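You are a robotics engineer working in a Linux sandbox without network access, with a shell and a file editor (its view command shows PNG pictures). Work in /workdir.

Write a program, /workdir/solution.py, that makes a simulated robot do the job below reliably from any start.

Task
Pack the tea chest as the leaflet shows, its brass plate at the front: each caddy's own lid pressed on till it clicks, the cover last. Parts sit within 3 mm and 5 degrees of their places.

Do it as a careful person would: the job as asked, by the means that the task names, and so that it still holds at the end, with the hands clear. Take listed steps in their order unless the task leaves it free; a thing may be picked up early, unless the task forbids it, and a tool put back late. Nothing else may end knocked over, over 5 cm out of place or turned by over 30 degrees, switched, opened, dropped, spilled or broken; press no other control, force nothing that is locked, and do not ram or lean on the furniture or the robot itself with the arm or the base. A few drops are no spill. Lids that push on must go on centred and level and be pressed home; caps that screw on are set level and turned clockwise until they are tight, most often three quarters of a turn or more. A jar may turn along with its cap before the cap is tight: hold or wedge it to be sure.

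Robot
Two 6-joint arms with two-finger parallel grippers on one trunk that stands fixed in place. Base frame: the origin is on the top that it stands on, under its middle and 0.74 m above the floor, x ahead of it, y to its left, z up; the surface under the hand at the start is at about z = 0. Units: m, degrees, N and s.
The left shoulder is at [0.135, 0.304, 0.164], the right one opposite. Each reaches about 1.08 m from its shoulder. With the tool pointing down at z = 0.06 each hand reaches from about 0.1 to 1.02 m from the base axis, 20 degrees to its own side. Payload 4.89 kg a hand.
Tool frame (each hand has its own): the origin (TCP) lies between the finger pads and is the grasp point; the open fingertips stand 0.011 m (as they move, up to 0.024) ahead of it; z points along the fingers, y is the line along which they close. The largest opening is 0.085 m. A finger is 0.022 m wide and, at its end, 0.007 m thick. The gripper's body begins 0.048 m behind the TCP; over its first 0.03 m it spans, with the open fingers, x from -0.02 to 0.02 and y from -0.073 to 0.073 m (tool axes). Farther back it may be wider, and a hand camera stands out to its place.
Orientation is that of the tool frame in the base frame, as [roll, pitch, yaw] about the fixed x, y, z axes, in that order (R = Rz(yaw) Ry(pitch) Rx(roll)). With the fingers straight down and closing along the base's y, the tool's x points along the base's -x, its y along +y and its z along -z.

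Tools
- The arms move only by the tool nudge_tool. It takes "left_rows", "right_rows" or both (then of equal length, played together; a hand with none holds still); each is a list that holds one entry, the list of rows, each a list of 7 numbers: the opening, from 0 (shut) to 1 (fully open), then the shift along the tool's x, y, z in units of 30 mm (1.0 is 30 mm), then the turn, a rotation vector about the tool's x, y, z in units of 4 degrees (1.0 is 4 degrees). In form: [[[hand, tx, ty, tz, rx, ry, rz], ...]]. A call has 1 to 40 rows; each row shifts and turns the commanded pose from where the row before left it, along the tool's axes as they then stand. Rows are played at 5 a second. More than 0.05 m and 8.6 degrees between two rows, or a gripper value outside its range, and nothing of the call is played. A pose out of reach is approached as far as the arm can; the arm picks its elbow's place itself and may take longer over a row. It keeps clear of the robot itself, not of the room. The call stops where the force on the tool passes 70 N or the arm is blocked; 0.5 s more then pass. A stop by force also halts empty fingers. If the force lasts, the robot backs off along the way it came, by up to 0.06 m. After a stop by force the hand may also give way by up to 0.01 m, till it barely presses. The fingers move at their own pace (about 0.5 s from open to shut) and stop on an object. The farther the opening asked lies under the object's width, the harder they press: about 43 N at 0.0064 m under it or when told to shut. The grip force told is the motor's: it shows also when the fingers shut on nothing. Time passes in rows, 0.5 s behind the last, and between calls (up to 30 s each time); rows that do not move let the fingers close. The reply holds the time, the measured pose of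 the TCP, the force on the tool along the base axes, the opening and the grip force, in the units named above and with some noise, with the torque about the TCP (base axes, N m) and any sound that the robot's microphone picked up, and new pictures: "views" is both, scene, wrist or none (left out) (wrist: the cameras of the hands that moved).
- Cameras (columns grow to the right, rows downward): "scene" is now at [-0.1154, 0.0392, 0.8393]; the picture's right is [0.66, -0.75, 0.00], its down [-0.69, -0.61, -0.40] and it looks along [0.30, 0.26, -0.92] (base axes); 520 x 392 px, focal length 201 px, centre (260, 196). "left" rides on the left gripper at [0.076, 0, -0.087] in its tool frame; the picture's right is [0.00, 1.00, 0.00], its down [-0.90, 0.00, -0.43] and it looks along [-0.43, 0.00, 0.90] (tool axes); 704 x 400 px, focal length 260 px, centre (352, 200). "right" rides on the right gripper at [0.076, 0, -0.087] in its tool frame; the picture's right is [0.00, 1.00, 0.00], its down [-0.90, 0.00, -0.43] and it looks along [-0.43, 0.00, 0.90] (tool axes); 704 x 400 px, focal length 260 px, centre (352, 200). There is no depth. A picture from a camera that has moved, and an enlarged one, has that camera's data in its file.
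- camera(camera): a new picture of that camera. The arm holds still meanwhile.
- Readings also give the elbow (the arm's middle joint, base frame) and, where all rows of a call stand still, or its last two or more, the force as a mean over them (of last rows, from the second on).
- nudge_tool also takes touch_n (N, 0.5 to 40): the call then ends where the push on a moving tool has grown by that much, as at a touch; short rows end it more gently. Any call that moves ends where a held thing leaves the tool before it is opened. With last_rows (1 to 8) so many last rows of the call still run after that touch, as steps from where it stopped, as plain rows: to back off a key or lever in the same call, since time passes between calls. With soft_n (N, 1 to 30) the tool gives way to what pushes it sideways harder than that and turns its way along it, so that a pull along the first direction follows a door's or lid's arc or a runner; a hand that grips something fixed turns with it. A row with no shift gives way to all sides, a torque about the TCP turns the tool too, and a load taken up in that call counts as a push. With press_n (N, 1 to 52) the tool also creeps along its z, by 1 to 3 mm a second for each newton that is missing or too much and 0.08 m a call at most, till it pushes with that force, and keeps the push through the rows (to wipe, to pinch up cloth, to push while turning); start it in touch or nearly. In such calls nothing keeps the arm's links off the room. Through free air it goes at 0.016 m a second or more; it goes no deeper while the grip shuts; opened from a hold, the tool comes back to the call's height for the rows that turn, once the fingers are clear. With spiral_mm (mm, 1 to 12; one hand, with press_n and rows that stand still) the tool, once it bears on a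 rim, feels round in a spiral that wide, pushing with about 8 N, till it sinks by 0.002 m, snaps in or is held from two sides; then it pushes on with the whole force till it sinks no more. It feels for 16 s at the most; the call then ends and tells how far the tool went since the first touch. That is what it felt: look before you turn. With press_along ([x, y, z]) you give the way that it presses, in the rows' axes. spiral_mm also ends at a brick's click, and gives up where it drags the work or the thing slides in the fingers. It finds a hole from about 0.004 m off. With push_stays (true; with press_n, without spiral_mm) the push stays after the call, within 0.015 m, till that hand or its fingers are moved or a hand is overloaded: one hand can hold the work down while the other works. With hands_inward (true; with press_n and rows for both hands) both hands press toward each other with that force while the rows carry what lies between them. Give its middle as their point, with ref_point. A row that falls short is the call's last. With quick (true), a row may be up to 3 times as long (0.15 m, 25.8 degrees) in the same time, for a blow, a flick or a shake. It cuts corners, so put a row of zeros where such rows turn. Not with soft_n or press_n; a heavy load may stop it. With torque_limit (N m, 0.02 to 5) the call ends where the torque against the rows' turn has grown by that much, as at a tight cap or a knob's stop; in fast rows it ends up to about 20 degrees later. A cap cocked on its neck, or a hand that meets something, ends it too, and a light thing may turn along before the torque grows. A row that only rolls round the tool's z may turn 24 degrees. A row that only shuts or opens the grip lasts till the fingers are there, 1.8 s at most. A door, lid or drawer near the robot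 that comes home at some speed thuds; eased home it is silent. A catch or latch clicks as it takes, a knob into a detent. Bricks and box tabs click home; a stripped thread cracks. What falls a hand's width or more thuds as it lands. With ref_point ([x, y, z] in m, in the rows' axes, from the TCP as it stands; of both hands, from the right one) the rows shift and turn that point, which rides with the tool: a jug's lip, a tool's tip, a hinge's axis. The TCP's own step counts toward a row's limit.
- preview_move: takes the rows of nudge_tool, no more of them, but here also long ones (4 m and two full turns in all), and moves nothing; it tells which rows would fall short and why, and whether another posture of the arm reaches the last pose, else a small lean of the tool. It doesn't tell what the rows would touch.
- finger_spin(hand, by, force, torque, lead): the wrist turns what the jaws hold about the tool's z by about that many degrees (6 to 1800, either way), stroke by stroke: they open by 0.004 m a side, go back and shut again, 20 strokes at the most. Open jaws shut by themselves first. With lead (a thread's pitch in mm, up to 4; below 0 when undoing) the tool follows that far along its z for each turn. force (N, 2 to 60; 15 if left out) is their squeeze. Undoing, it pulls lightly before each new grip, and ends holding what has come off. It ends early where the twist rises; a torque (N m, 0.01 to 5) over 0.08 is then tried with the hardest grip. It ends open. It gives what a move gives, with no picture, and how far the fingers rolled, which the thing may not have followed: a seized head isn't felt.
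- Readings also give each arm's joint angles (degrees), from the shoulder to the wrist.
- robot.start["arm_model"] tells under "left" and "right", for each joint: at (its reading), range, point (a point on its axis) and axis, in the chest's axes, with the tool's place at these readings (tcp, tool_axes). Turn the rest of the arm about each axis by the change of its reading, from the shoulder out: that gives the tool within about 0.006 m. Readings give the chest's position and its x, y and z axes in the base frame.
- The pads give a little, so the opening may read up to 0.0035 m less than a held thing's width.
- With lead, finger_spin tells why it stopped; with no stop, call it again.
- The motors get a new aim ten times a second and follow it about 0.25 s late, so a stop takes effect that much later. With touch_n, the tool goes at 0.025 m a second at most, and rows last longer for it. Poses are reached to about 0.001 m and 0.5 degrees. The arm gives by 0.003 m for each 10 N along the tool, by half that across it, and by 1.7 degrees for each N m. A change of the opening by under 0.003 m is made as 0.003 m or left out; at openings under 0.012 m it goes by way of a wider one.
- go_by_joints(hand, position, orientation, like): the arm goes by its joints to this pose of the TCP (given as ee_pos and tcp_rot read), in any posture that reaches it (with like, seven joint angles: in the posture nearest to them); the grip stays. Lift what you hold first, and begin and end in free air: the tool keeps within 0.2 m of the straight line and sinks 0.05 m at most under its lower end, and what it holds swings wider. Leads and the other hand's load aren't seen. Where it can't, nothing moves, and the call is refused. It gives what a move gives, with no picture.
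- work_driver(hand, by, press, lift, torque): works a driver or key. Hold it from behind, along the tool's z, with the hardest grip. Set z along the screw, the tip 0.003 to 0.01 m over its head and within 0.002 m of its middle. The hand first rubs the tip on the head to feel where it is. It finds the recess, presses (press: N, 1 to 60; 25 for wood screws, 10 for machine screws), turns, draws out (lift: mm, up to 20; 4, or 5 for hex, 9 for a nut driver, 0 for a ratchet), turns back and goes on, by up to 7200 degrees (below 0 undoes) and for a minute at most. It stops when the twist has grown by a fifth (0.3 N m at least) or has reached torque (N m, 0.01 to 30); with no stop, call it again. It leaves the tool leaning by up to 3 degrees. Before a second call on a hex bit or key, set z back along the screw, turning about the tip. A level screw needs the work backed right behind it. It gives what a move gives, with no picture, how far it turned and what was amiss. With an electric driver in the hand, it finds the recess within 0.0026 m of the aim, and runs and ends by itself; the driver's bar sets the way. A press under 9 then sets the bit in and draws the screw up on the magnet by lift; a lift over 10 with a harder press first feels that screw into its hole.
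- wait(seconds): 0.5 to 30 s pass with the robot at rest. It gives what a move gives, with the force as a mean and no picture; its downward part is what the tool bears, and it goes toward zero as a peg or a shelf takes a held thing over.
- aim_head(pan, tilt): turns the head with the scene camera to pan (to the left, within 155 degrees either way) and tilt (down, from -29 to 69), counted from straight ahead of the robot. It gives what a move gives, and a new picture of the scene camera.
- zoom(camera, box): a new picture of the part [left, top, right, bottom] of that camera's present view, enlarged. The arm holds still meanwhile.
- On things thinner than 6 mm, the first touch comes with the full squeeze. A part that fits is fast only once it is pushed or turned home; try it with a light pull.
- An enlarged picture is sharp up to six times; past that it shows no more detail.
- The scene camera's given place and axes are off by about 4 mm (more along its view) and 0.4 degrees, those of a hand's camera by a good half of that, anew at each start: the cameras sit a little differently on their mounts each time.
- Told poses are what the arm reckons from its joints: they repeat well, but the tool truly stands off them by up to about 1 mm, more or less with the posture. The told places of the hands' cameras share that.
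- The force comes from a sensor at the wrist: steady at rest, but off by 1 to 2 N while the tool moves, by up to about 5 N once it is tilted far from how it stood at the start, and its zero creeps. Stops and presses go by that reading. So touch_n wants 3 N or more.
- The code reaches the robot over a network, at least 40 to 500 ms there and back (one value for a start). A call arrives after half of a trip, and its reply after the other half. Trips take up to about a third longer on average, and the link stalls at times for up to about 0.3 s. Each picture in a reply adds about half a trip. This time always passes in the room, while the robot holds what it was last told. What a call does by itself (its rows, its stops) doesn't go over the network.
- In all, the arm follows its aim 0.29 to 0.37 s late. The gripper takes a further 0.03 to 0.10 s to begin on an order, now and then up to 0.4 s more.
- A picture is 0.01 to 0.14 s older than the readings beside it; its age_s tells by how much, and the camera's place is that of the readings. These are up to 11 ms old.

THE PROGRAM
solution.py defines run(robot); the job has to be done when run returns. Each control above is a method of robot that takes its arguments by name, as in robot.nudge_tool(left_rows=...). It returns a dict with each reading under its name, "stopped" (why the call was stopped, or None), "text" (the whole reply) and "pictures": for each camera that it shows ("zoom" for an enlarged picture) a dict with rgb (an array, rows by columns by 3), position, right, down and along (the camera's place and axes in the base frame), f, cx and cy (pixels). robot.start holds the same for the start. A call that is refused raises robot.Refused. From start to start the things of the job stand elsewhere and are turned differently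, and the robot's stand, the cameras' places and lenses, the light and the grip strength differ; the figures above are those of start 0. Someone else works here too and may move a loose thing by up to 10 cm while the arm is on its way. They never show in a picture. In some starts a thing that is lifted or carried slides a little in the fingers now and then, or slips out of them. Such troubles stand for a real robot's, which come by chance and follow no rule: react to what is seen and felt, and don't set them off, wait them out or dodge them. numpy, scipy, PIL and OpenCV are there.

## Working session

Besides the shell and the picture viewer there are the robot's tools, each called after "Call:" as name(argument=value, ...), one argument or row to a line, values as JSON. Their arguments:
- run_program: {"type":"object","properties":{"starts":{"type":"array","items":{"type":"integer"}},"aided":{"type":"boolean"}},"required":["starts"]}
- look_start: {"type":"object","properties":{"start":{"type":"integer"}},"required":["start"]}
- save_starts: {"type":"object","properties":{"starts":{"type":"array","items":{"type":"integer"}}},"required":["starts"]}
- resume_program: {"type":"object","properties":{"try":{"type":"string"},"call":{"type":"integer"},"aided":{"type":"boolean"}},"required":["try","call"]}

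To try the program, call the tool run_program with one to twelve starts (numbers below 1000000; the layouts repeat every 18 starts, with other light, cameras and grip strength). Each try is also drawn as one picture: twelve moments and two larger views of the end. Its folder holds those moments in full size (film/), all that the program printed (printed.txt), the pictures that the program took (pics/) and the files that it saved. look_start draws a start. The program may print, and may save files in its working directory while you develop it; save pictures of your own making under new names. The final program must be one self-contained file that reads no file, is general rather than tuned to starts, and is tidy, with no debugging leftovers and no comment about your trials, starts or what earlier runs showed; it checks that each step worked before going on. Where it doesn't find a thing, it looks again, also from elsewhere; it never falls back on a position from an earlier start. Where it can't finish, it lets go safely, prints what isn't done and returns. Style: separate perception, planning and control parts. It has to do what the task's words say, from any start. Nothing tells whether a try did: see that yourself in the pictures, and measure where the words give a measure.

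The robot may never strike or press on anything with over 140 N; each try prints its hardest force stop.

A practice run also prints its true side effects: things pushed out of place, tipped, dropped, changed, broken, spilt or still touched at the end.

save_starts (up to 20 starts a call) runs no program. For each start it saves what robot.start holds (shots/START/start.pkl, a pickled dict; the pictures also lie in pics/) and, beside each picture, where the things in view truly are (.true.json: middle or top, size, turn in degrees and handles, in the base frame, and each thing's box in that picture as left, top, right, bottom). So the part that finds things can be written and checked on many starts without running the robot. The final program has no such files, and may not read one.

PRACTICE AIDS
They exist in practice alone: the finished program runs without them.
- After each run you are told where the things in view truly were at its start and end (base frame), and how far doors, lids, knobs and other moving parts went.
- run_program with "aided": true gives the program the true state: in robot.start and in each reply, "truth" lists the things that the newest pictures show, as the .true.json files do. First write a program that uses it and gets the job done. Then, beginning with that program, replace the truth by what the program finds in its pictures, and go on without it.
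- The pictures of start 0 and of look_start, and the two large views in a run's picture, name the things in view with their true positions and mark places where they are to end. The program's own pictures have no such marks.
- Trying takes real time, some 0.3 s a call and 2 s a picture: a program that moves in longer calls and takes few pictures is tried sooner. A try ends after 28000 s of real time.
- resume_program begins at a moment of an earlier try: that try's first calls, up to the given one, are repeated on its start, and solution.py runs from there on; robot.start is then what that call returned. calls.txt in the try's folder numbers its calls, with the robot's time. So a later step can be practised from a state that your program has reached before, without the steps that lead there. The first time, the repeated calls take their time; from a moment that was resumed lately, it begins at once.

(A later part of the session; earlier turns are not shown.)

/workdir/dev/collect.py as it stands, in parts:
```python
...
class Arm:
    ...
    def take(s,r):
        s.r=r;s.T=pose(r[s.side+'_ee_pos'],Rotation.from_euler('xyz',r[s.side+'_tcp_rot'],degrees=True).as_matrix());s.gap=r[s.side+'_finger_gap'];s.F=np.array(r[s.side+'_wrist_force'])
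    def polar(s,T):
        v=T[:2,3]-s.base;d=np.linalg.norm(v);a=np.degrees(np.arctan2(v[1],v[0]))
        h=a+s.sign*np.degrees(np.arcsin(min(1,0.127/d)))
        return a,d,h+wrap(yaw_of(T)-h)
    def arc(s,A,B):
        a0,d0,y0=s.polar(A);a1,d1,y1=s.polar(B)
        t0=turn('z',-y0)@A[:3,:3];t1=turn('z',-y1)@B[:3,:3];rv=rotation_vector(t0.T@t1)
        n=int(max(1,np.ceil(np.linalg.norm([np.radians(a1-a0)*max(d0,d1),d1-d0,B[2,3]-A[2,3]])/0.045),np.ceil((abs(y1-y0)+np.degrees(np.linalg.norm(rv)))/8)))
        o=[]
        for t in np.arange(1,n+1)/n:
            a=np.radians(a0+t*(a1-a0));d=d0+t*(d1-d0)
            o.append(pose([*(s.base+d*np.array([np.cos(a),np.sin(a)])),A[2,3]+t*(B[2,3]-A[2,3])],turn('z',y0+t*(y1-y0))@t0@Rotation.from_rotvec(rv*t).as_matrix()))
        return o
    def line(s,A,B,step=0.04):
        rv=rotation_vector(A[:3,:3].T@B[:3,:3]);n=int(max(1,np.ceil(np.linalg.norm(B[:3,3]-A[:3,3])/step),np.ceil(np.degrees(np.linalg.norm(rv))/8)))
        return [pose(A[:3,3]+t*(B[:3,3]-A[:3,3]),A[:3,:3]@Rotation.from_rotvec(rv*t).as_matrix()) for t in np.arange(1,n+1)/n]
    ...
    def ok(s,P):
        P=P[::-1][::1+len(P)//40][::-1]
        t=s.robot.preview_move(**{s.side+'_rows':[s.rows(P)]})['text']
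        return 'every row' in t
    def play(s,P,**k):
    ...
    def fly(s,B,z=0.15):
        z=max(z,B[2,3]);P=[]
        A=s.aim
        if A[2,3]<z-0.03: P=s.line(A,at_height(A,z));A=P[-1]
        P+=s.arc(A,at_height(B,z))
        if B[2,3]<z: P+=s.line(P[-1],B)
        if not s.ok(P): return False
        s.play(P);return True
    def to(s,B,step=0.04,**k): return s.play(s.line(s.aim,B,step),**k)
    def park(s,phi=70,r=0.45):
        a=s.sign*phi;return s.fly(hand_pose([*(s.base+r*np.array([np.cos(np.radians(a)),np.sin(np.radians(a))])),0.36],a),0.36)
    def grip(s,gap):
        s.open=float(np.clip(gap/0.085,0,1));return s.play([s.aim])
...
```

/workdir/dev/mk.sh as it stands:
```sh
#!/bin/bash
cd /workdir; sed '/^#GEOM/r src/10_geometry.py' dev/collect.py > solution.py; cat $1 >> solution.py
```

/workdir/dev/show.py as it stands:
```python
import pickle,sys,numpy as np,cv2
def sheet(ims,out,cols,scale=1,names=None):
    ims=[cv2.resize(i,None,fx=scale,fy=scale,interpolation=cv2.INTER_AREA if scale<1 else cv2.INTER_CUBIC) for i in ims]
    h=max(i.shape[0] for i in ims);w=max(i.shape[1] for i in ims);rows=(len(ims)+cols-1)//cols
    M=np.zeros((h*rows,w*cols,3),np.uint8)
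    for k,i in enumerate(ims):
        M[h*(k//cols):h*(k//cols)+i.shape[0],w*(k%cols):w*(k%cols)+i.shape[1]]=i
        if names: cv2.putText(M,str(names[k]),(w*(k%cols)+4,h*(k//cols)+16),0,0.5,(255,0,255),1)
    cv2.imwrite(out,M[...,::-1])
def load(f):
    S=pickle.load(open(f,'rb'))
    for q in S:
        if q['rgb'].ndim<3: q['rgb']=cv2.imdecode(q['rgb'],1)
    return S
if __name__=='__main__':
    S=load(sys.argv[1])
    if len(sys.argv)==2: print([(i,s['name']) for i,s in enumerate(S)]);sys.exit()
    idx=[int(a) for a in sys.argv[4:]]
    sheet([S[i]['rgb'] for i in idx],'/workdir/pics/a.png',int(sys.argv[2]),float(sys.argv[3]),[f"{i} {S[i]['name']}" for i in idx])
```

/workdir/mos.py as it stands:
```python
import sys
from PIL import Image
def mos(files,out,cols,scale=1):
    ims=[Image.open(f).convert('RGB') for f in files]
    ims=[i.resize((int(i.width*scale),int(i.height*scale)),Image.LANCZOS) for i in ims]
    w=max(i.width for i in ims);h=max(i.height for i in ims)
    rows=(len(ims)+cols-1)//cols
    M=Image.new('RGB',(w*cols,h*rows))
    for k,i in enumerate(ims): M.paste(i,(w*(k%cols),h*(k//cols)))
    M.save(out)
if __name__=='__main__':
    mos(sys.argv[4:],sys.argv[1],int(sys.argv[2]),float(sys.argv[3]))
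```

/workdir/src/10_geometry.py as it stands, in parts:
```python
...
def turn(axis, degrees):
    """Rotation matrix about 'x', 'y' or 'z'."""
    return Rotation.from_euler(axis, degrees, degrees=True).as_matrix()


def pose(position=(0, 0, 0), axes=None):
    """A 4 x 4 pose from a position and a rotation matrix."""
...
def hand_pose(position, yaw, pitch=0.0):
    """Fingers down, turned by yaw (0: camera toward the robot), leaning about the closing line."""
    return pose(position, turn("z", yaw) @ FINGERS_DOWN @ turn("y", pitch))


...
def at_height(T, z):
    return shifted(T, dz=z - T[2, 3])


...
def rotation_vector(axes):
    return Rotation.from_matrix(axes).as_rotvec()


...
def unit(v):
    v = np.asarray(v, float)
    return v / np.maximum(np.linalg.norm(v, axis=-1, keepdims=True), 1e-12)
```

View /workdir/pics/a.png

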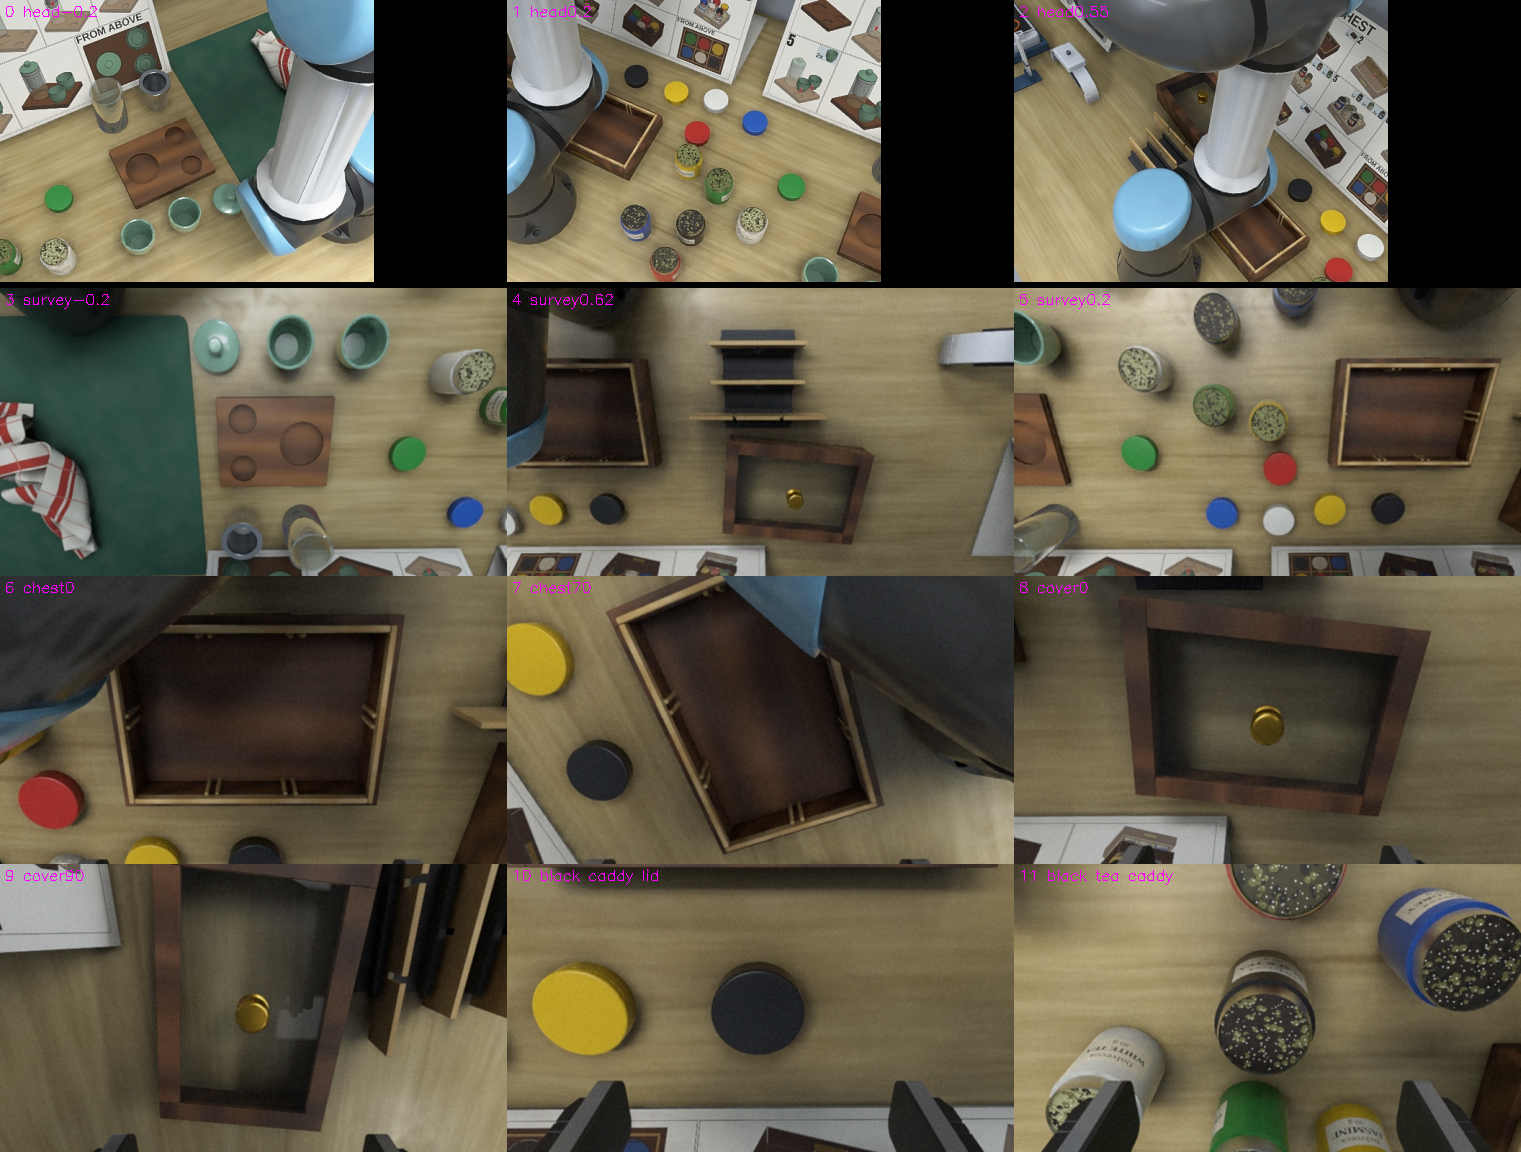

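```bash
cd /workdir; head -24 runs/012_start0/calls.txt | tr '\n' ';'; ls runs/012_start0/film; python3 mos.py pics/a.png 3 1 $(ls runs/012_start0/film/* | head -6)
```

```text
1 0.2 s preview_move;2 4.1 s nudge_tool;3 4.5 s preview_move;4 8.2 s nudge_tool;5 10.4 s aim_head;6 11.0 s zoom;7 13.2 s aim_head;8 13.8 s zoom;9 15.8 s aim_head;10 16.4 s zoom;11 17.0 s preview_move;12 20.1 s nudge_tool;13 20.5 s zoom;14 21.2 s preview_move;15 27.9 s nudge_tool;16 28.3 s preview_move;17 31.2 s nudge_tool;18 31.6 s zoom;19 32.2 s preview_move;20 35.5 s nudge_tool;21 35.9 s zoom;22 36.6 s preview_move;23 38.9 s nudge_tool;24 39.3 s zoom;00_0s.png
01_10s.png
02_13s.png
03_21s.png
04_36s.png
05_46s.png
06_54s.png
07_64s.png
08_75s.png
09_86s.png
10_94s.png
11_104s.png
```

View /workdir/pics/a.png

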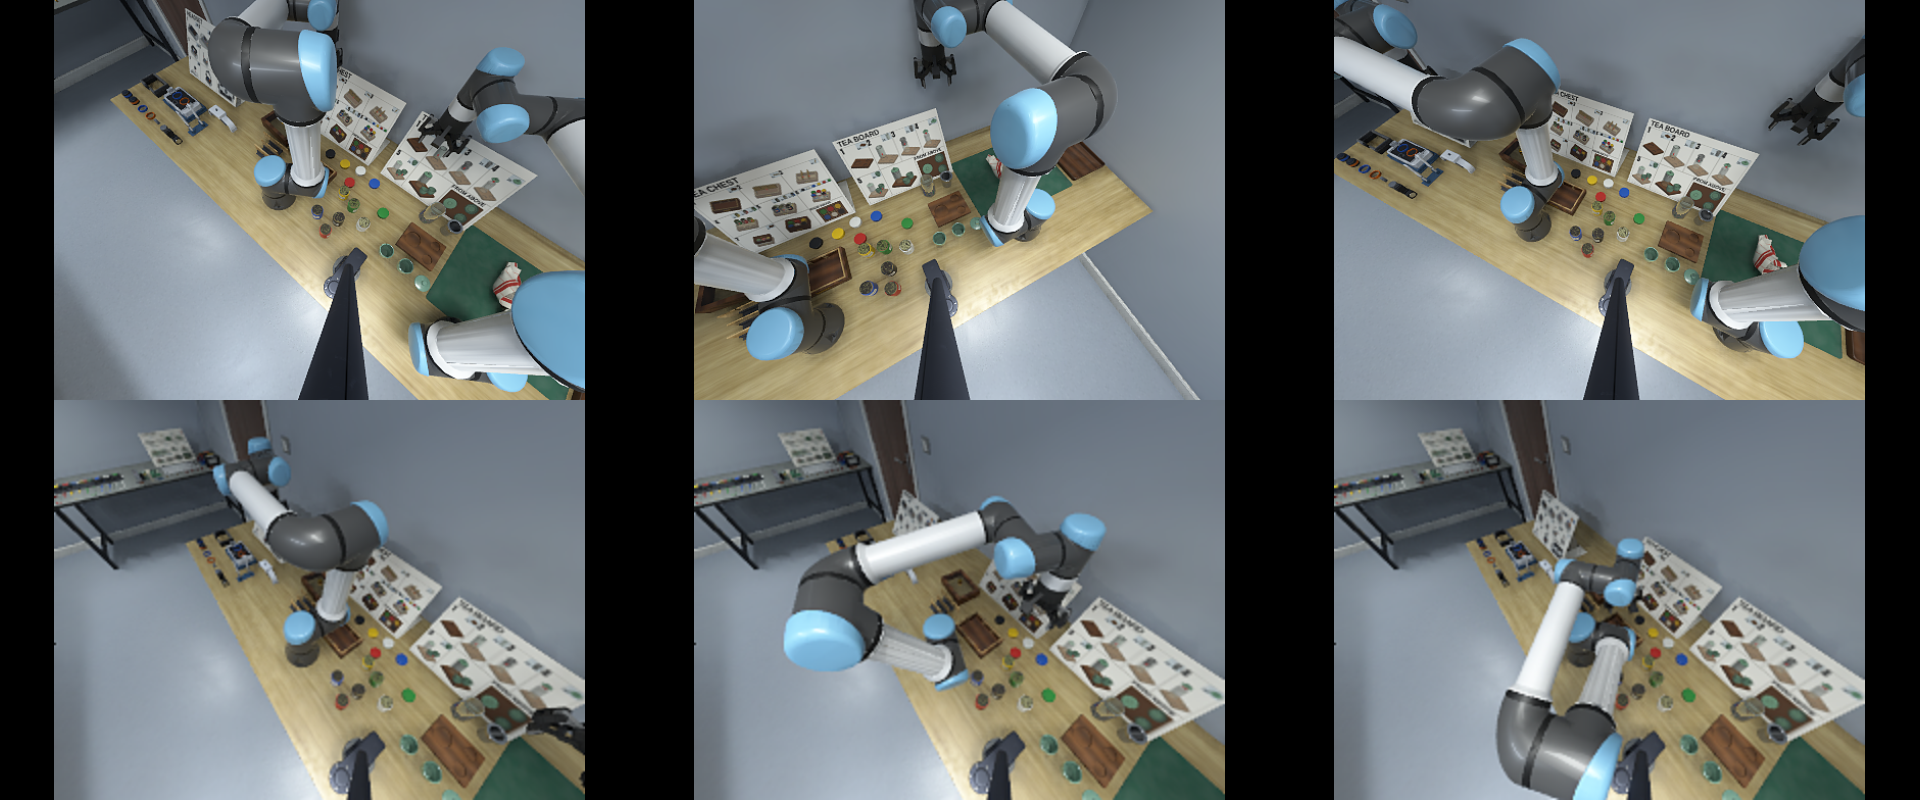

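```bash
cd /workdir
python3 - <<'EOF'
s=open('/workdir/dev/collect.py').read()
a=s.index("    def arc(s,A,B):");b=s.index("    def line(")
s=s[:a]+'''    def arc(s,A,B):
        a0,d0,y0=s.polar(A);a1,d1,y1=s.polar(B)
        t0=turn('z',-y0)@A[:3,:3];t1=turn('z',-y1)@B[:3,:3];rv=rotation_vector(t0.T@t1)
        t=np.linspace(0,1,400);P=A[:3,3]+t[:,None]*(B[:3,3]-A[:3,3]);v=P[:,:2]-s.base
        P[:,:2]=s.base+unit(v)*np.maximum(np.linalg.norm(v,axis=1),min(d0,0.3)+t*(min(d1,0.3)-min(d0,0.3)))[:,None]
        L=np.r_[0,np.cumsum(np.linalg.norm(np.diff(P,axis=0),axis=1)+1e-9)]
        n=int(max(1,np.ceil(L[-1]/0.045),np.ceil((abs(y1-y0)+np.degrees(np.linalg.norm(rv)))/8)))
        return [pose([np.interp(t*L[-1],L,P[:,k]) for k in range(3)],turn('z',y0+t*(y1-y0))@t0@Rotation.from_rotvec(rv*t).as_matrix()) for t in np.arange(1,n+1)/n]
'''+s[b:]
s=s.replace("        return 'every row' in t","        s.why=t[t.find('(row'):]\n        return 'every row' in t")
s=s.replace("def park(s,phi=70,r=0.45)","def park(s,phi=35,r=0.33)")
open('/workdir/dev/collect.py','w').write(s)
EOF
cat > dev/t.py <<'EOF'
def run(robot):
    L=Arm(robot,'left');R=Arm(robot,'right')
    print(R.park(),L.fly(hand_pose([0.33,0.5,0.25],0)));L.grip(0.02)
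    def tst(nm,x,y,yaw,pitch,z0=0.05):
        B=hand_pose([x,y,0.14],yaw,pitch);P=L.arc(L.aim,B)+[at_height(B,z) for z in (0.11,0.08,z0)]
        ok=L.ok(P);print(nm,x,y,yaw,pitch,'OK' if ok else f'/{len(P)} '+L.why[:150])
    for x in (0.237,0.157):
        for yaw in (90,-90):
            for p in (0,15,-15): tst('rack',x,0.62,yaw,p)
    for yaw in (90,-90):
        for p in (0,15,-15,25,-25): tst('long',0.237,0.385,yaw,p,0.055)
    for yaw in (0,180):
        for p in (0,15,-15): tst('short',0.256,0.414,yaw,p,0.055)
    print(L.r['left_joint angles'])
    try:
        r=robot.go_by_joints(hand='left',position=[0.33,0.5,0.25],orientation=[180,0,180],like=[-42,10,0,80,-90,-90,138]);print(r['left_joint angles'],r['text'][-200:])
        L.take(r);L.aim=L.T.copy()
    except robot.Refused as e: print('refused',e)
EOF
dev/mk.sh dev/t.py
```

```text
(no output)
```

Call:
run_program(
  starts=[0],
)

```text
start 0: the program ran to its end; ended at 22 s after 34 calls; force stops 0; side effects: none; picture: runs/013_start0/film.png
truly, at the start (base frame, m): long divider middle [0.237, 0.62, 0.026], turned -90.0 degrees; short divider middle [0.197, 0.62, 0.026], turned -90.0 degrees; short divider middle [0.157, 0.62, 0.026], turned -90.0 degrees; green tea caddy middle [0.223, 0.137, 0.03], turned -2.0 degrees; red tea caddy middle [0.061, 0.156, 0.03], turned 16.0 degrees; yellow tea caddy middle [0.242, 0.204, 0.03], turned -90.0 degrees; blue tea caddy middle [0.101, 0.233, 0.03], turned -81.0 degrees; white tea caddy middle [0.183, 0.057, 0.03], turned -105.0 degrees; black tea caddy middle [0.135, 0.147, 0.03], turned -99.0 degrees; chest cover middle [0.339, 0.668, 0.037], turned -96.0 degrees; green caddy lid middle [0.288, 0.023, 0.008], turned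 -91.0 degrees; red caddy lid middle [0.31, 0.221, 0.008], turned -100.0 degrees; yellow caddy lid middle [0.374, 0.298, 0.008], turned -9.0 degrees; blue caddy lid middle [0.38, 0.133, 0.008], turned -95.0 degrees; white caddy lid middle [0.392, 0.22, 0.008], turned -87.0 degrees; black caddy lid middle [0.374, 0.388, 0.008], turned -83.0 degrees
truly, at the end (base frame, m): long divider middle [0.237, 0.62, 0.026], turned -90.0 degrees; short divider middle [0.197, 0.62, 0.026], turned -90.0 degrees; short divider middle [0.157, 0.62, 0.026], turned -90.0 degrees; green tea caddy middle [0.223, 0.137, 0.03], turned -2.0 degrees; red tea caddy middle [0.061, 0.156, 0.03], turned 16.0 degrees; yellow tea caddy middle [0.242, 0.204, 0.03], turned -90.0 degrees; white tea caddy middle [0.183, 0.057, 0.03], turned -105.0 degrees; chest cover middle [0.339, 0.668, 0.037], turned -96.0 degrees; green caddy lid middle [0.288, 0.023, 0.008], turned -91.0 degrees; red caddy lid middle [0.31, 0.221, 0.008], turned -100.0 degrees; yellow caddy lid middle [0.374, 0.298, 0.008], turned -9.0 degrees; blue caddy lid middle [0.38, 0.133, 0.008], turned -95.0 degrees; white caddy lid middle [0.392, 0.22, 0.008], turned -87.0 degrees; black caddy lid middle [0.374, 0.388, 0.008], turned -83.0 degrees; leaflet middle [0.537, 0.42, 0.133], turned -90.0 degrees; tea chest middle [0.237, 0.385, 0.021], turned -90.0 degrees
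he too
long 0.237 0.385 90 -15 /17 (row 16: the arm would meet the robot's body; short by 0.004 m and 0.0 degrees; no clear posture reaches the last pose from here; it does with the too
long 0.237 0.385 90 25 /18 (row 13: the arm would meet the robot's body; short by 0.009 m and 4.0 degrees; no clear posture reaches the last pose from here; it does with the too
long 0.237 0.385 90 -25 /18 (row 6: the arm would meet the robot's body; short by 0.005 m and 2.0 degrees; no clear posture reaches the last pose from here; it does with the tool
long 0.237 0.385 -90 0 /15 (row 12: the arm would meet the robot's body; short by 0.015 m and 8.0 degrees; no clear posture reaches the last pose from here; it does with the too
long 0.237 0.385 -90 15 /17 (row 16: the arm would meet the robot's body; short by 0.004 m and 0.0 degrees; no clear posture reaches the last pose from here; it does with the too
long 0.237 0.385 -90 -15 /17 (row 9: the arm would meet the robot's body; short by 0.012 m and 6.0 degrees; no clear posture reaches the last pose from here; it does with the tool
long 0.237 0.385 -90 25 /18 (row 18: the arm would meet the robot's body; short by 0.021 m and 0.0 degrees; no clear posture reaches the last pose from here; it does with the too
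long 0.237 0.385 -90 -25 /18 (row 10: the arm would meet the robot's body; short by 0.011 m and 5.0 degrees; no clear posture reaches the last pose from here; it does with the too
short 0.256 0.414 0 0 /7 (row 4: the arm would meet the robot's body; short by 0.016 m and 0.0 degrees; no clear posture reaches the last pose from here; it does with the tool
short 0.256 0.414 0 15 OK
short 0.256 0.414 0 -15 /7 (row 3: the arm would meet the robot's body; short by 0.036 m and 3.0 degrees; no clear posture reaches the last pose from here; it does with the tool
short 0.256 0.414 180 0 /26 (row 22: the arm would meet the robot's body; short by 0.007 m and 8.0 degrees; no clear posture reaches the last pose from here; it does with the too
short 0.256 0.414 180 15 /28 (row 19: the arm would meet the robot's body; short by 0.006 m and 7.0 degrees; no clear posture reaches the last pose from here; it does with the too
short 0.256 0.414 180 -15 OK
[-44.8, -34.9, 0.0, 127.9, 93.0, 90.0, -44.9]
[-44.8, -34.9, 0.0, 127.9, 93.0, 90.0, -44.9]  107.8, 81.8, 89.8, -24.4]
right_elbow: [-0.029, -0.2571, 0.5461]
chest position: [0.0001, -0.0001, 0.1639]
chest axes: [[1.0, 0.0, 0.0], [0.0, 1.0, 0.0], [0.0, 0.0, 1.0]]
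head pan, tilt: [41.3, 66.5]
```

```bash
cd /workdir; d=$(ls -d runs/*_start0 | tail -1); head -14 $d/printed.txt | cut -c1-150
```

```text
True True
rack 0.237 0.62 90 0 OK
rack 0.237 0.62 90 15 OK
rack 0.237 0.62 90 -15 /17 (row 16: the arm would meet the robot's body; short by 0.005 m and 0.0 degrees; no clear posture reaches the last pose from
rack 0.237 0.62 -90 0 OK
rack 0.237 0.62 -90 15 /17 (row 16: the arm would meet the robot's body; short by 0.005 m and 0.0 degrees; no clear posture reaches the last pose from
rack 0.237 0.62 -90 -15 OK
rack 0.157 0.62 90 0 /15 (row 14: the arm would meet the robot's body; short by 0.011 m and 0.0 degrees; no clear posture reaches the last pose from h
rack 0.157 0.62 90 15 OK
rack 0.157 0.62 90 -15 /17 (row 13: the arm would meet the robot's body; short by 0.014 m and 5.0 degrees; no clear posture reaches the last pose from
rack 0.157 0.62 -90 0 /37 (row 37: the arm would meet the robot's body; short by 0.005 m and 0.0 degrees; another posture of the arm reaches the last 
rack 0.157 0.62 -90 15 /39 (row 37: the arm would meet the robot's body; short by 0.006 m and 0.0 degrees; no clear posture reaches the last pose from
rack 0.157 0.62 -90 -15 OK
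long 0.237 0.385 90 0 /15 (row 12: the arm would meet the robot's body; short by 0.01 m and 5.0 degrees; no clear posture reaches the last pose from h
```

```bash
cd /workdir; ls; cat src/10_geometry.py; cat dev/collect.py; cat dev/run_collect.py; cat dev/mk.sh
```

```text
dev
mos.py
pics
runs
shots
solution.py
src
start0


# ---------------------------------------------------------------- geometry

def turn(axis, degrees):
    """Rotation matrix about 'x', 'y' or 'z'."""
    return Rotation.from_euler(axis, degrees, degrees=True).as_matrix()


def pose(position=(0, 0, 0), axes=None):
    """A 4 x 4 pose from a position and a rotation matrix."""
    T = np.eye(4)
    T[:3, 3] = position
    if axes is not None:
        T[:3, :3] = axes
    return T


def upright(x, y, z=0.0, yaw=0.0):
    """The pose of a thing that stands level."""
    return pose((x, y, z), turn("z", yaw))


def hand_pose(position, yaw, pitch=0.0):
    """Fingers down, turned by yaw (0: camera toward the robot), leaning about the closing line."""
    return pose(position, turn("z", yaw) @ FINGERS_DOWN @ turn("y", pitch))


def shifted(T, dx=0.0, dy=0.0, dz=0.0):
    """The pose moved along the base axes."""
    return pose(T[:3, 3] + (dx, dy, dz), T[:3, :3])


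def at_height(T, z):
    return shifted(T, dz=z - T[2, 3])


def apply(T, points):
    return np.asarray(points, float) @ T[:3, :3].T + T[:3, 3]


def twist(v):
    """The pose for a shift (m) and a rotation vector (rad), given as six numbers."""
    return pose(v[:3], Rotation.from_rotvec(v[3:]).as_matrix())


def rotation_vector(axes):
    return Rotation.from_matrix(axes).as_rotvec()


def wrap(degrees, period=360.0):
    return (degrees + period / 2) % period - period / 2


def yaw_of(T):
    """The turn of a thing or a hand about the vertical, read off its y axis."""
    return float(np.degrees(np.arctan2(-T[0, 1], T[1, 1])))


def tilt_of(T):
    """The angle between a thing's z axis and the vertical."""
    return float(np.degrees(np.arccos(np.clip(T[2, 2], -1, 1))))


def apart(A, B):
    """Level distance between two poses."""
    return float(np.linalg.norm(A[:2, 3] - B[:2, 3]))


def unit(v):
    v = np.asarray(v, float)
    return v / np.maximum(np.linalg.norm(v, axis=-1, keepdims=True), 1e-12)
import numpy as np, pickle, re, cv2
from scipy.spatial.transform import Rotation
inv=np.linalg.inv
FINGERS_DOWN=np.diag([-1.,1,-1])
#GEOM
class Arm:
    def __init__(s,robot,side):
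        s.robot=robot;s.side=side;s.sign=1 if side=='left' else -1;s.open=1.0
        s.base=np.array(robot.start['arm_model'][side]['point'][0][:2]);s.take(robot.start);s.aim=s.T.copy()
    def take(s,r):
        s.r=r;s.T=pose(r[s.side+'_ee_pos'],Rotation.from_euler('xyz',r[s.side+'_tcp_rot'],degrees=True).as_matrix());s.gap=r[s.side+'_finger_gap'];s.F=np.array(r[s.side+'_wrist_force'])
    def polar(s,T):
        v=T[:2,3]-s.base;d=np.linalg.norm(v);a=np.degrees(np.arctan2(v[1],v[0]))
        h=a+s.sign*np.degrees(np.arcsin(min(1,0.127/d)))
        return a,d,h+wrap(yaw_of(T)-h)
    def arc(s,A,B):
        a0,d0,y0=s.polar(A);a1,d1,y1=s.polar(B)
        t0=turn('z',-y0)@A[:3,:3];t1=turn('z',-y1)@B[:3,:3];rv=rotation_vector(t0.T@t1)
        t=np.linspace(0,1,400);P=A[:3,3]+t[:,None]*(B[:3,3]-A[:3,3]);v=P[:,:2]-s.base
        P[:,:2]=s.base+unit(v)*np.maximum(np.linalg.norm(v,axis=1),min(d0,0.3)+t*(min(d1,0.3)-min(d0,0.3)))[:,None]
        L=np.r_[0,np.cumsum(np.linalg.norm(np.diff(P,axis=0),axis=1)+1e-9)]
        n=int(max(1,np.ceil(L[-1]/0.045),np.ceil((abs(y1-y0)+np.degrees(np.linalg.norm(rv)))/8)))
        return [pose([np.interp(t*L[-1],L,P[:,k]) for k in range(3)],turn('z',y0+t*(y1-y0))@t0@Rotation.from_rotvec(rv*t).as_matrix()) for t in np.arange(1,n+1)/n]
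    def line(s,A,B,step=0.04):
        rv=rotation_vector(A[:3,:3].T@B[:3,:3]);n=int(max(1,np.ceil(np.linalg.norm(B[:3,3]-A[:3,3])/step),np.ceil(np.degrees(np.linalg.norm(rv))/8)))
        return [pose(A[:3,3]+t*(B[:3,3]-A[:3,3]),A[:3,:3]@Rotation.from_rotvec(rv*t).as_matrix()) for t in np.arange(1,n+1)/n]
    def rows(s,P):
        A=s.aim;o=[]
        for B in P:
            D=inv(A)@B;o.append([float(v) for v in (s.open,*(D[:3,3]/0.03),*(np.degrees(rotation_vector(D[:3,:3]))/4))]);A=B
        return o
    def ok(s,P):
        P=P[::-1][::1+len(P)//40][::-1]
        t=s.robot.preview_move(**{s.side+'_rows':[s.rows(P)]})['text']
        s.why=t[t.find('(row'):]
        return 'every row' in t
    def play(s,P,**k):
        for i in range(0,len(P),40):
            r=s.robot.nudge_tool(**{s.side+'_rows':[s.rows(P[i:i+40])]},**k);s.take(r);s.aim=P[i:i+40][-1]
            if r['stopped'] or np.linalg.norm(s.T[:3,3]-s.aim[:3,3])>0.004:
                if 'touch_n' not in k: print('STOP',r['stopped'],r['text'][-200:])
                s.aim=s.T.copy();break
        return r
    def fly(s,B,z=0.15):
        z=max(z,B[2,3]);P=[]
        A=s.aim
        if A[2,3]<z-0.03: P=s.line(A,at_height(A,z));A=P[-1]
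        P+=s.arc(A,at_height(B,z))
        if B[2,3]<z: P+=s.line(P[-1],B)
        if not s.ok(P): return False
        s.play(P);return True
    def to(s,B,step=0.04,**k): return s.play(s.line(s.aim,B,step),**k)
    def park(s,phi=35,r=0.33):
        a=s.sign*phi;return s.fly(hand_pose([*(s.base+r*np.array([np.cos(np.radians(a)),np.sin(np.radians(a))])),0.36],a),0.36)
    def grip(s,gap):
        s.open=float(np.clip(gap/0.085,0,1));return s.play([s.aim])
SHOTS=[]
def keep(r,name,arm=None):
    q=dict(list(r['pictures'].values())[0]);q['name']=name;q['truth']=r.get('truth')
    q['rgb']=cv2.imencode('.png',q['rgb'])[1]
    if arm: q.update(tcp=arm.T.copy(),gap=arm.gap,side=arm.side)
    SHOTS.append(q);pickle.dump(SHOTS,open('shots.pkl','wb'));return q
def shot(arm,name,box=None):
    return keep(arm.robot.camera(camera=arm.side) if box is None else arm.robot.zoom(camera=arm.side,box=[float(b) for b in box]),name,arm)
def zshot(arm,name,P,k):
    c=apply(inv(arm.T),P)-[0.076,0,-0.087];al=c@[-.43,0,.903];u=352+260*c[1]/al;v=200+260*(c@[-.903,0,-.43])/al
    u=np.clip(u,352/k,704-352/k);v=np.clip(v,200/k,400-200/k)
    return shot(arm,name,[u-352/k,v-200/k,u+352/k,v+200/k])
def view(P,yaw,height,back):
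    return hand_pose(np.array(P)+turn('z',yaw)@[0.076-back,0,height-0.087],yaw)
def run(robot):
    L=Arm(robot,'left');R=Arm(robot,'right');T={}
    def note(q):
        for t in q['truth']: T[t['name']+(str(t['centre'][0]) if 'short' in t['name'] else '')]=t
    assert L.park() and R.park()
    p=robot.start['pictures']['scene'];f=p['f']
    for y in (-0.2,0.2,0.55):
        d=np.array([0.3,y,0])-[-0.1,0,0.84]
        r=robot.aim_head(pan=float(np.degrees(np.arctan2(d[1],d[0]))),tilt=float(np.degrees(np.arctan2(-d[2],np.hypot(*d[:2])))))
        k=700/f;note(keep(robot.zoom(camera='scene',box=[260-260/k,196-196/k,260+260/k,196+196/k]),f'head{y}'))
    for A,y in ((R,-0.2),(L,0.62),(L,0.2)):
        if A.fly(hand_pose([0.27,y,0.36],0)): note(shot(A,f'survey{y}',[138,0,566,243]))
        else: print('no survey',y)
        if A is R: R.park(110)
    ld=T['long divider']['centre'];C=[ld[0],ld[1]-0.235,0.04]
    print('chest',T.get('tea chest'))
    for yaw in (0,-70,-140,70):
        if L.fly(view(C,yaw,0.26,0.07),0.2): note(zshot(L,f'chest{yaw}',C,2.1))
        else: print('no chest',yaw)
    for nm,P,yaws in (('rack',[ld[0]-0.04,ld[1],0.048],(0,90,-90)),('cover',[*T['chest cover']['centre'][:2],0.05],(0,90))):
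        for yaw in yaws:
            if L.fly(view(P,yaw,0.22,0.05),0.2): note(zshot(L,f'{nm}{yaw}',P,1.7))
            else: print('no',nm,yaw)
    A=L if C[1]>0.2 else R
    if A is R: L.park()
    for nm in sorted(T):
        if 'caddy' not in nm: continue
        P=np.array(T[nm]['centre'])
        for yaw in (0,-45,45,90,-90):
            if A.fly(view(P,yaw,0.18,0.08),0.17): note(zshot(A,nm,P,2.0));break
        else: print('no',nm)
    print('chest',T.get('tea chest'))
    pickle.dump(T,open('truth.pkl','wb'))
#!/bin/bash
cd /workdir; sed '/^#GEOM/r src/10_geometry.py' dev/collect.py > solution.py; cat $1 >> solution.py
```

View /workdir/start0/pics/000_scene.png

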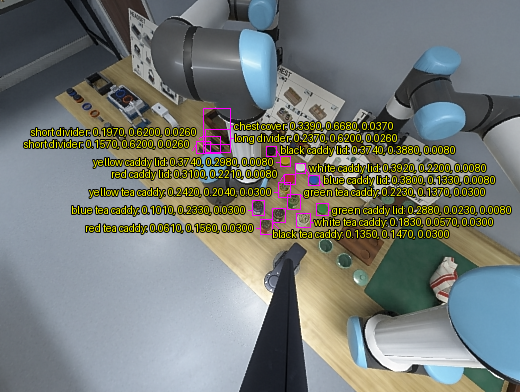

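```bash
cd /workdir; python3 dev/show.py runs/012_start4/shots.pkl; cat dev/show.py; python3 - <<'E'
import json,glob
for s in range(18):
    T={}
    for f in glob.glob(f'shots/{s}/pics/*.true.json'):
        d=json.load(open(f))
        if s==0: print(f, str(d)[:600])
E
```

```text
[(0, 'head-0.2'), (1, 'head0.2'), (2, 'head0.55'), (3, 'survey-0.2'), (4, 'survey0.62'), (5, 'survey0.2'), (6, 'chest0'), (7, 'chest-70'), (8, 'chest-140'), (9, 'chest70'), (10, 'rack0'), (11, 'rack90'), (12, 'rack-90'), (13, 'cover0'), (14, 'cover90'), (15, 'black caddy lid'), (16, 'black tea caddy'), (17, 'blue caddy lid'), (18, 'blue tea caddy'), (19, 'green caddy lid'), (20, 'green tea caddy'), (21, 'red caddy lid'), (22, 'white caddy lid'), (23, 'white tea caddy'), (24, 'yellow caddy lid'), (25, 'yellow tea caddy')]
import pickle,sys,numpy as np,cv2
def sheet(ims,out,cols,scale=1,names=None):
    ims=[cv2.resize(i,None,fx=scale,fy=scale,interpolation=cv2.INTER_AREA if scale<1 else cv2.INTER_CUBIC) for i in ims]
    h=max(i.shape[0] for i in ims);w=max(i.shape[1] for i in ims);rows=(len(ims)+cols-1)//cols
    M=np.zeros((h*rows,w*cols,3),np.uint8)
    for k,i in enumerate(ims):
        M[h*(k//cols):h*(k//cols)+i.shape[0],w*(k%cols):w*(k%cols)+i.shape[1]]=i
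        if names: cv2.putText(M,str(names[k]),(w*(k%cols)+4,h*(k//cols)+16),0,0.5,(255,0,255),1)
    cv2.imwrite(out,M[...,::-1])
def load(f):
    S=pickle.load(open(f,'rb'))
    for q in S:
        if q['rgb'].ndim<3: q['rgb']=cv2.imdecode(q['rgb'],1)
    return S
if __name__=='__main__':
    S=load(sys.argv[1])
    if len(sys.argv)==2: print([(i,s['name']) for i,s in enumerate(S)]);sys.exit()
    idx=[int(a) for a in sys.argv[4:]]
    sheet([S[i]['rgb'] for i in idx],'/workdir/pics/a.png',int(sys.argv[2]),float(sys.argv[3]),[f"{i} {S[i]['name']}" for i in idx])
shots/0/pics/000_scene.true.json {'time_s': 0.0, 'things': [{'name': 'long divider', 'centre': [0.237, 0.62, 0.026], 'size': [0.169, 0.004, 0.044], 'yaw': -90.0, 'tilt': 0, 'foot_top_z': [0.004, 0.048], 'box': [205, 129, 230, 152]}, {'name': 'short divider', 'centre': [0.197, 0.62, 0.026], 'size': [0.111, 0.004, 0.044], 'yaw': -90.0, 'tilt': 0, 'foot_top_z': [0.004, 0.048], 'box': [203, 136, 220, 153]}, {'name': 'short divider', 'centre': [0.157, 0.62, 0.026], 'size': [0.111, 0.004, 0.044], 'yaw': -90.0, 'tilt': 0, 'foot_top_z': [0.004, 0.048], 'box': [196, 141, 210, 153]}, {'name': 'green tea caddy', 'centre': [0.223, 0.137,
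shots/0/pics/000_right.true.json {'time_s': 0.0, 'things': [{'name': 'long divider', 'centre': [0.237, 0.62, 0.026], 'size': [0.169, 0.004, 0.044], 'yaw': -90.0, 'tilt': 0, 'foot_top_z': [0.004, 0.048]}, {'name': 'short divider', 'centre': [0.197, 0.62, 0.026], 'size': [0.111, 0.004, 0.044], 'yaw': -90.0, 'tilt': 0, 'foot_top_z': [0.004, 0.048]}, {'name': 'short divider', 'centre': [0.157, 0.62, 0.026], 'size': [0.111, 0.004, 0.044], 'yaw': -90.0, 'tilt': 0, 'foot_top_z': [0.004, 0.048]}, {'name': 'green tea caddy', 'centre': [0.223, 0.137, 0.03], 'size': [0.048, 0.048, 0.06], 'yaw': -2.0, 'tilt': 0, 'foot_top_z': [0.0, 0.06]
shots/0/pics/000_left.true.json {'time_s': 0.0, 'things': [{'name': 'long divider', 'centre': [0.237, 0.62, 0.026], 'size': [0.169, 0.004, 0.044], 'yaw': -90.0, 'tilt': 0, 'foot_top_z': [0.004, 0.048]}, {'name': 'short divider', 'centre': [0.197, 0.62, 0.026], 'size': [0.111, 0.004, 0.044], 'yaw': -90.0, 'tilt': 0, 'foot_top_z': [0.004, 0.048]}, {'name': 'short divider', 'centre': [0.157, 0.62, 0.026], 'size': [0.111, 0.004, 0.044], 'yaw': -90.0, 'tilt': 0, 'foot_top_z': [0.004, 0.048]}, {'name': 'green tea caddy', 'centre': [0.223, 0.137, 0.03], 'size': [0.048, 0.048, 0.06], 'yaw': -2.0, 'tilt': 0, 'foot_top_z': [0.0, 0.06]
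```

```bash
cd /workdir; python3 dev/show.py runs/012_start4/shots.pkl 2 1 3 5 6 10 13 16 17 20
```

```text
(no output)
```

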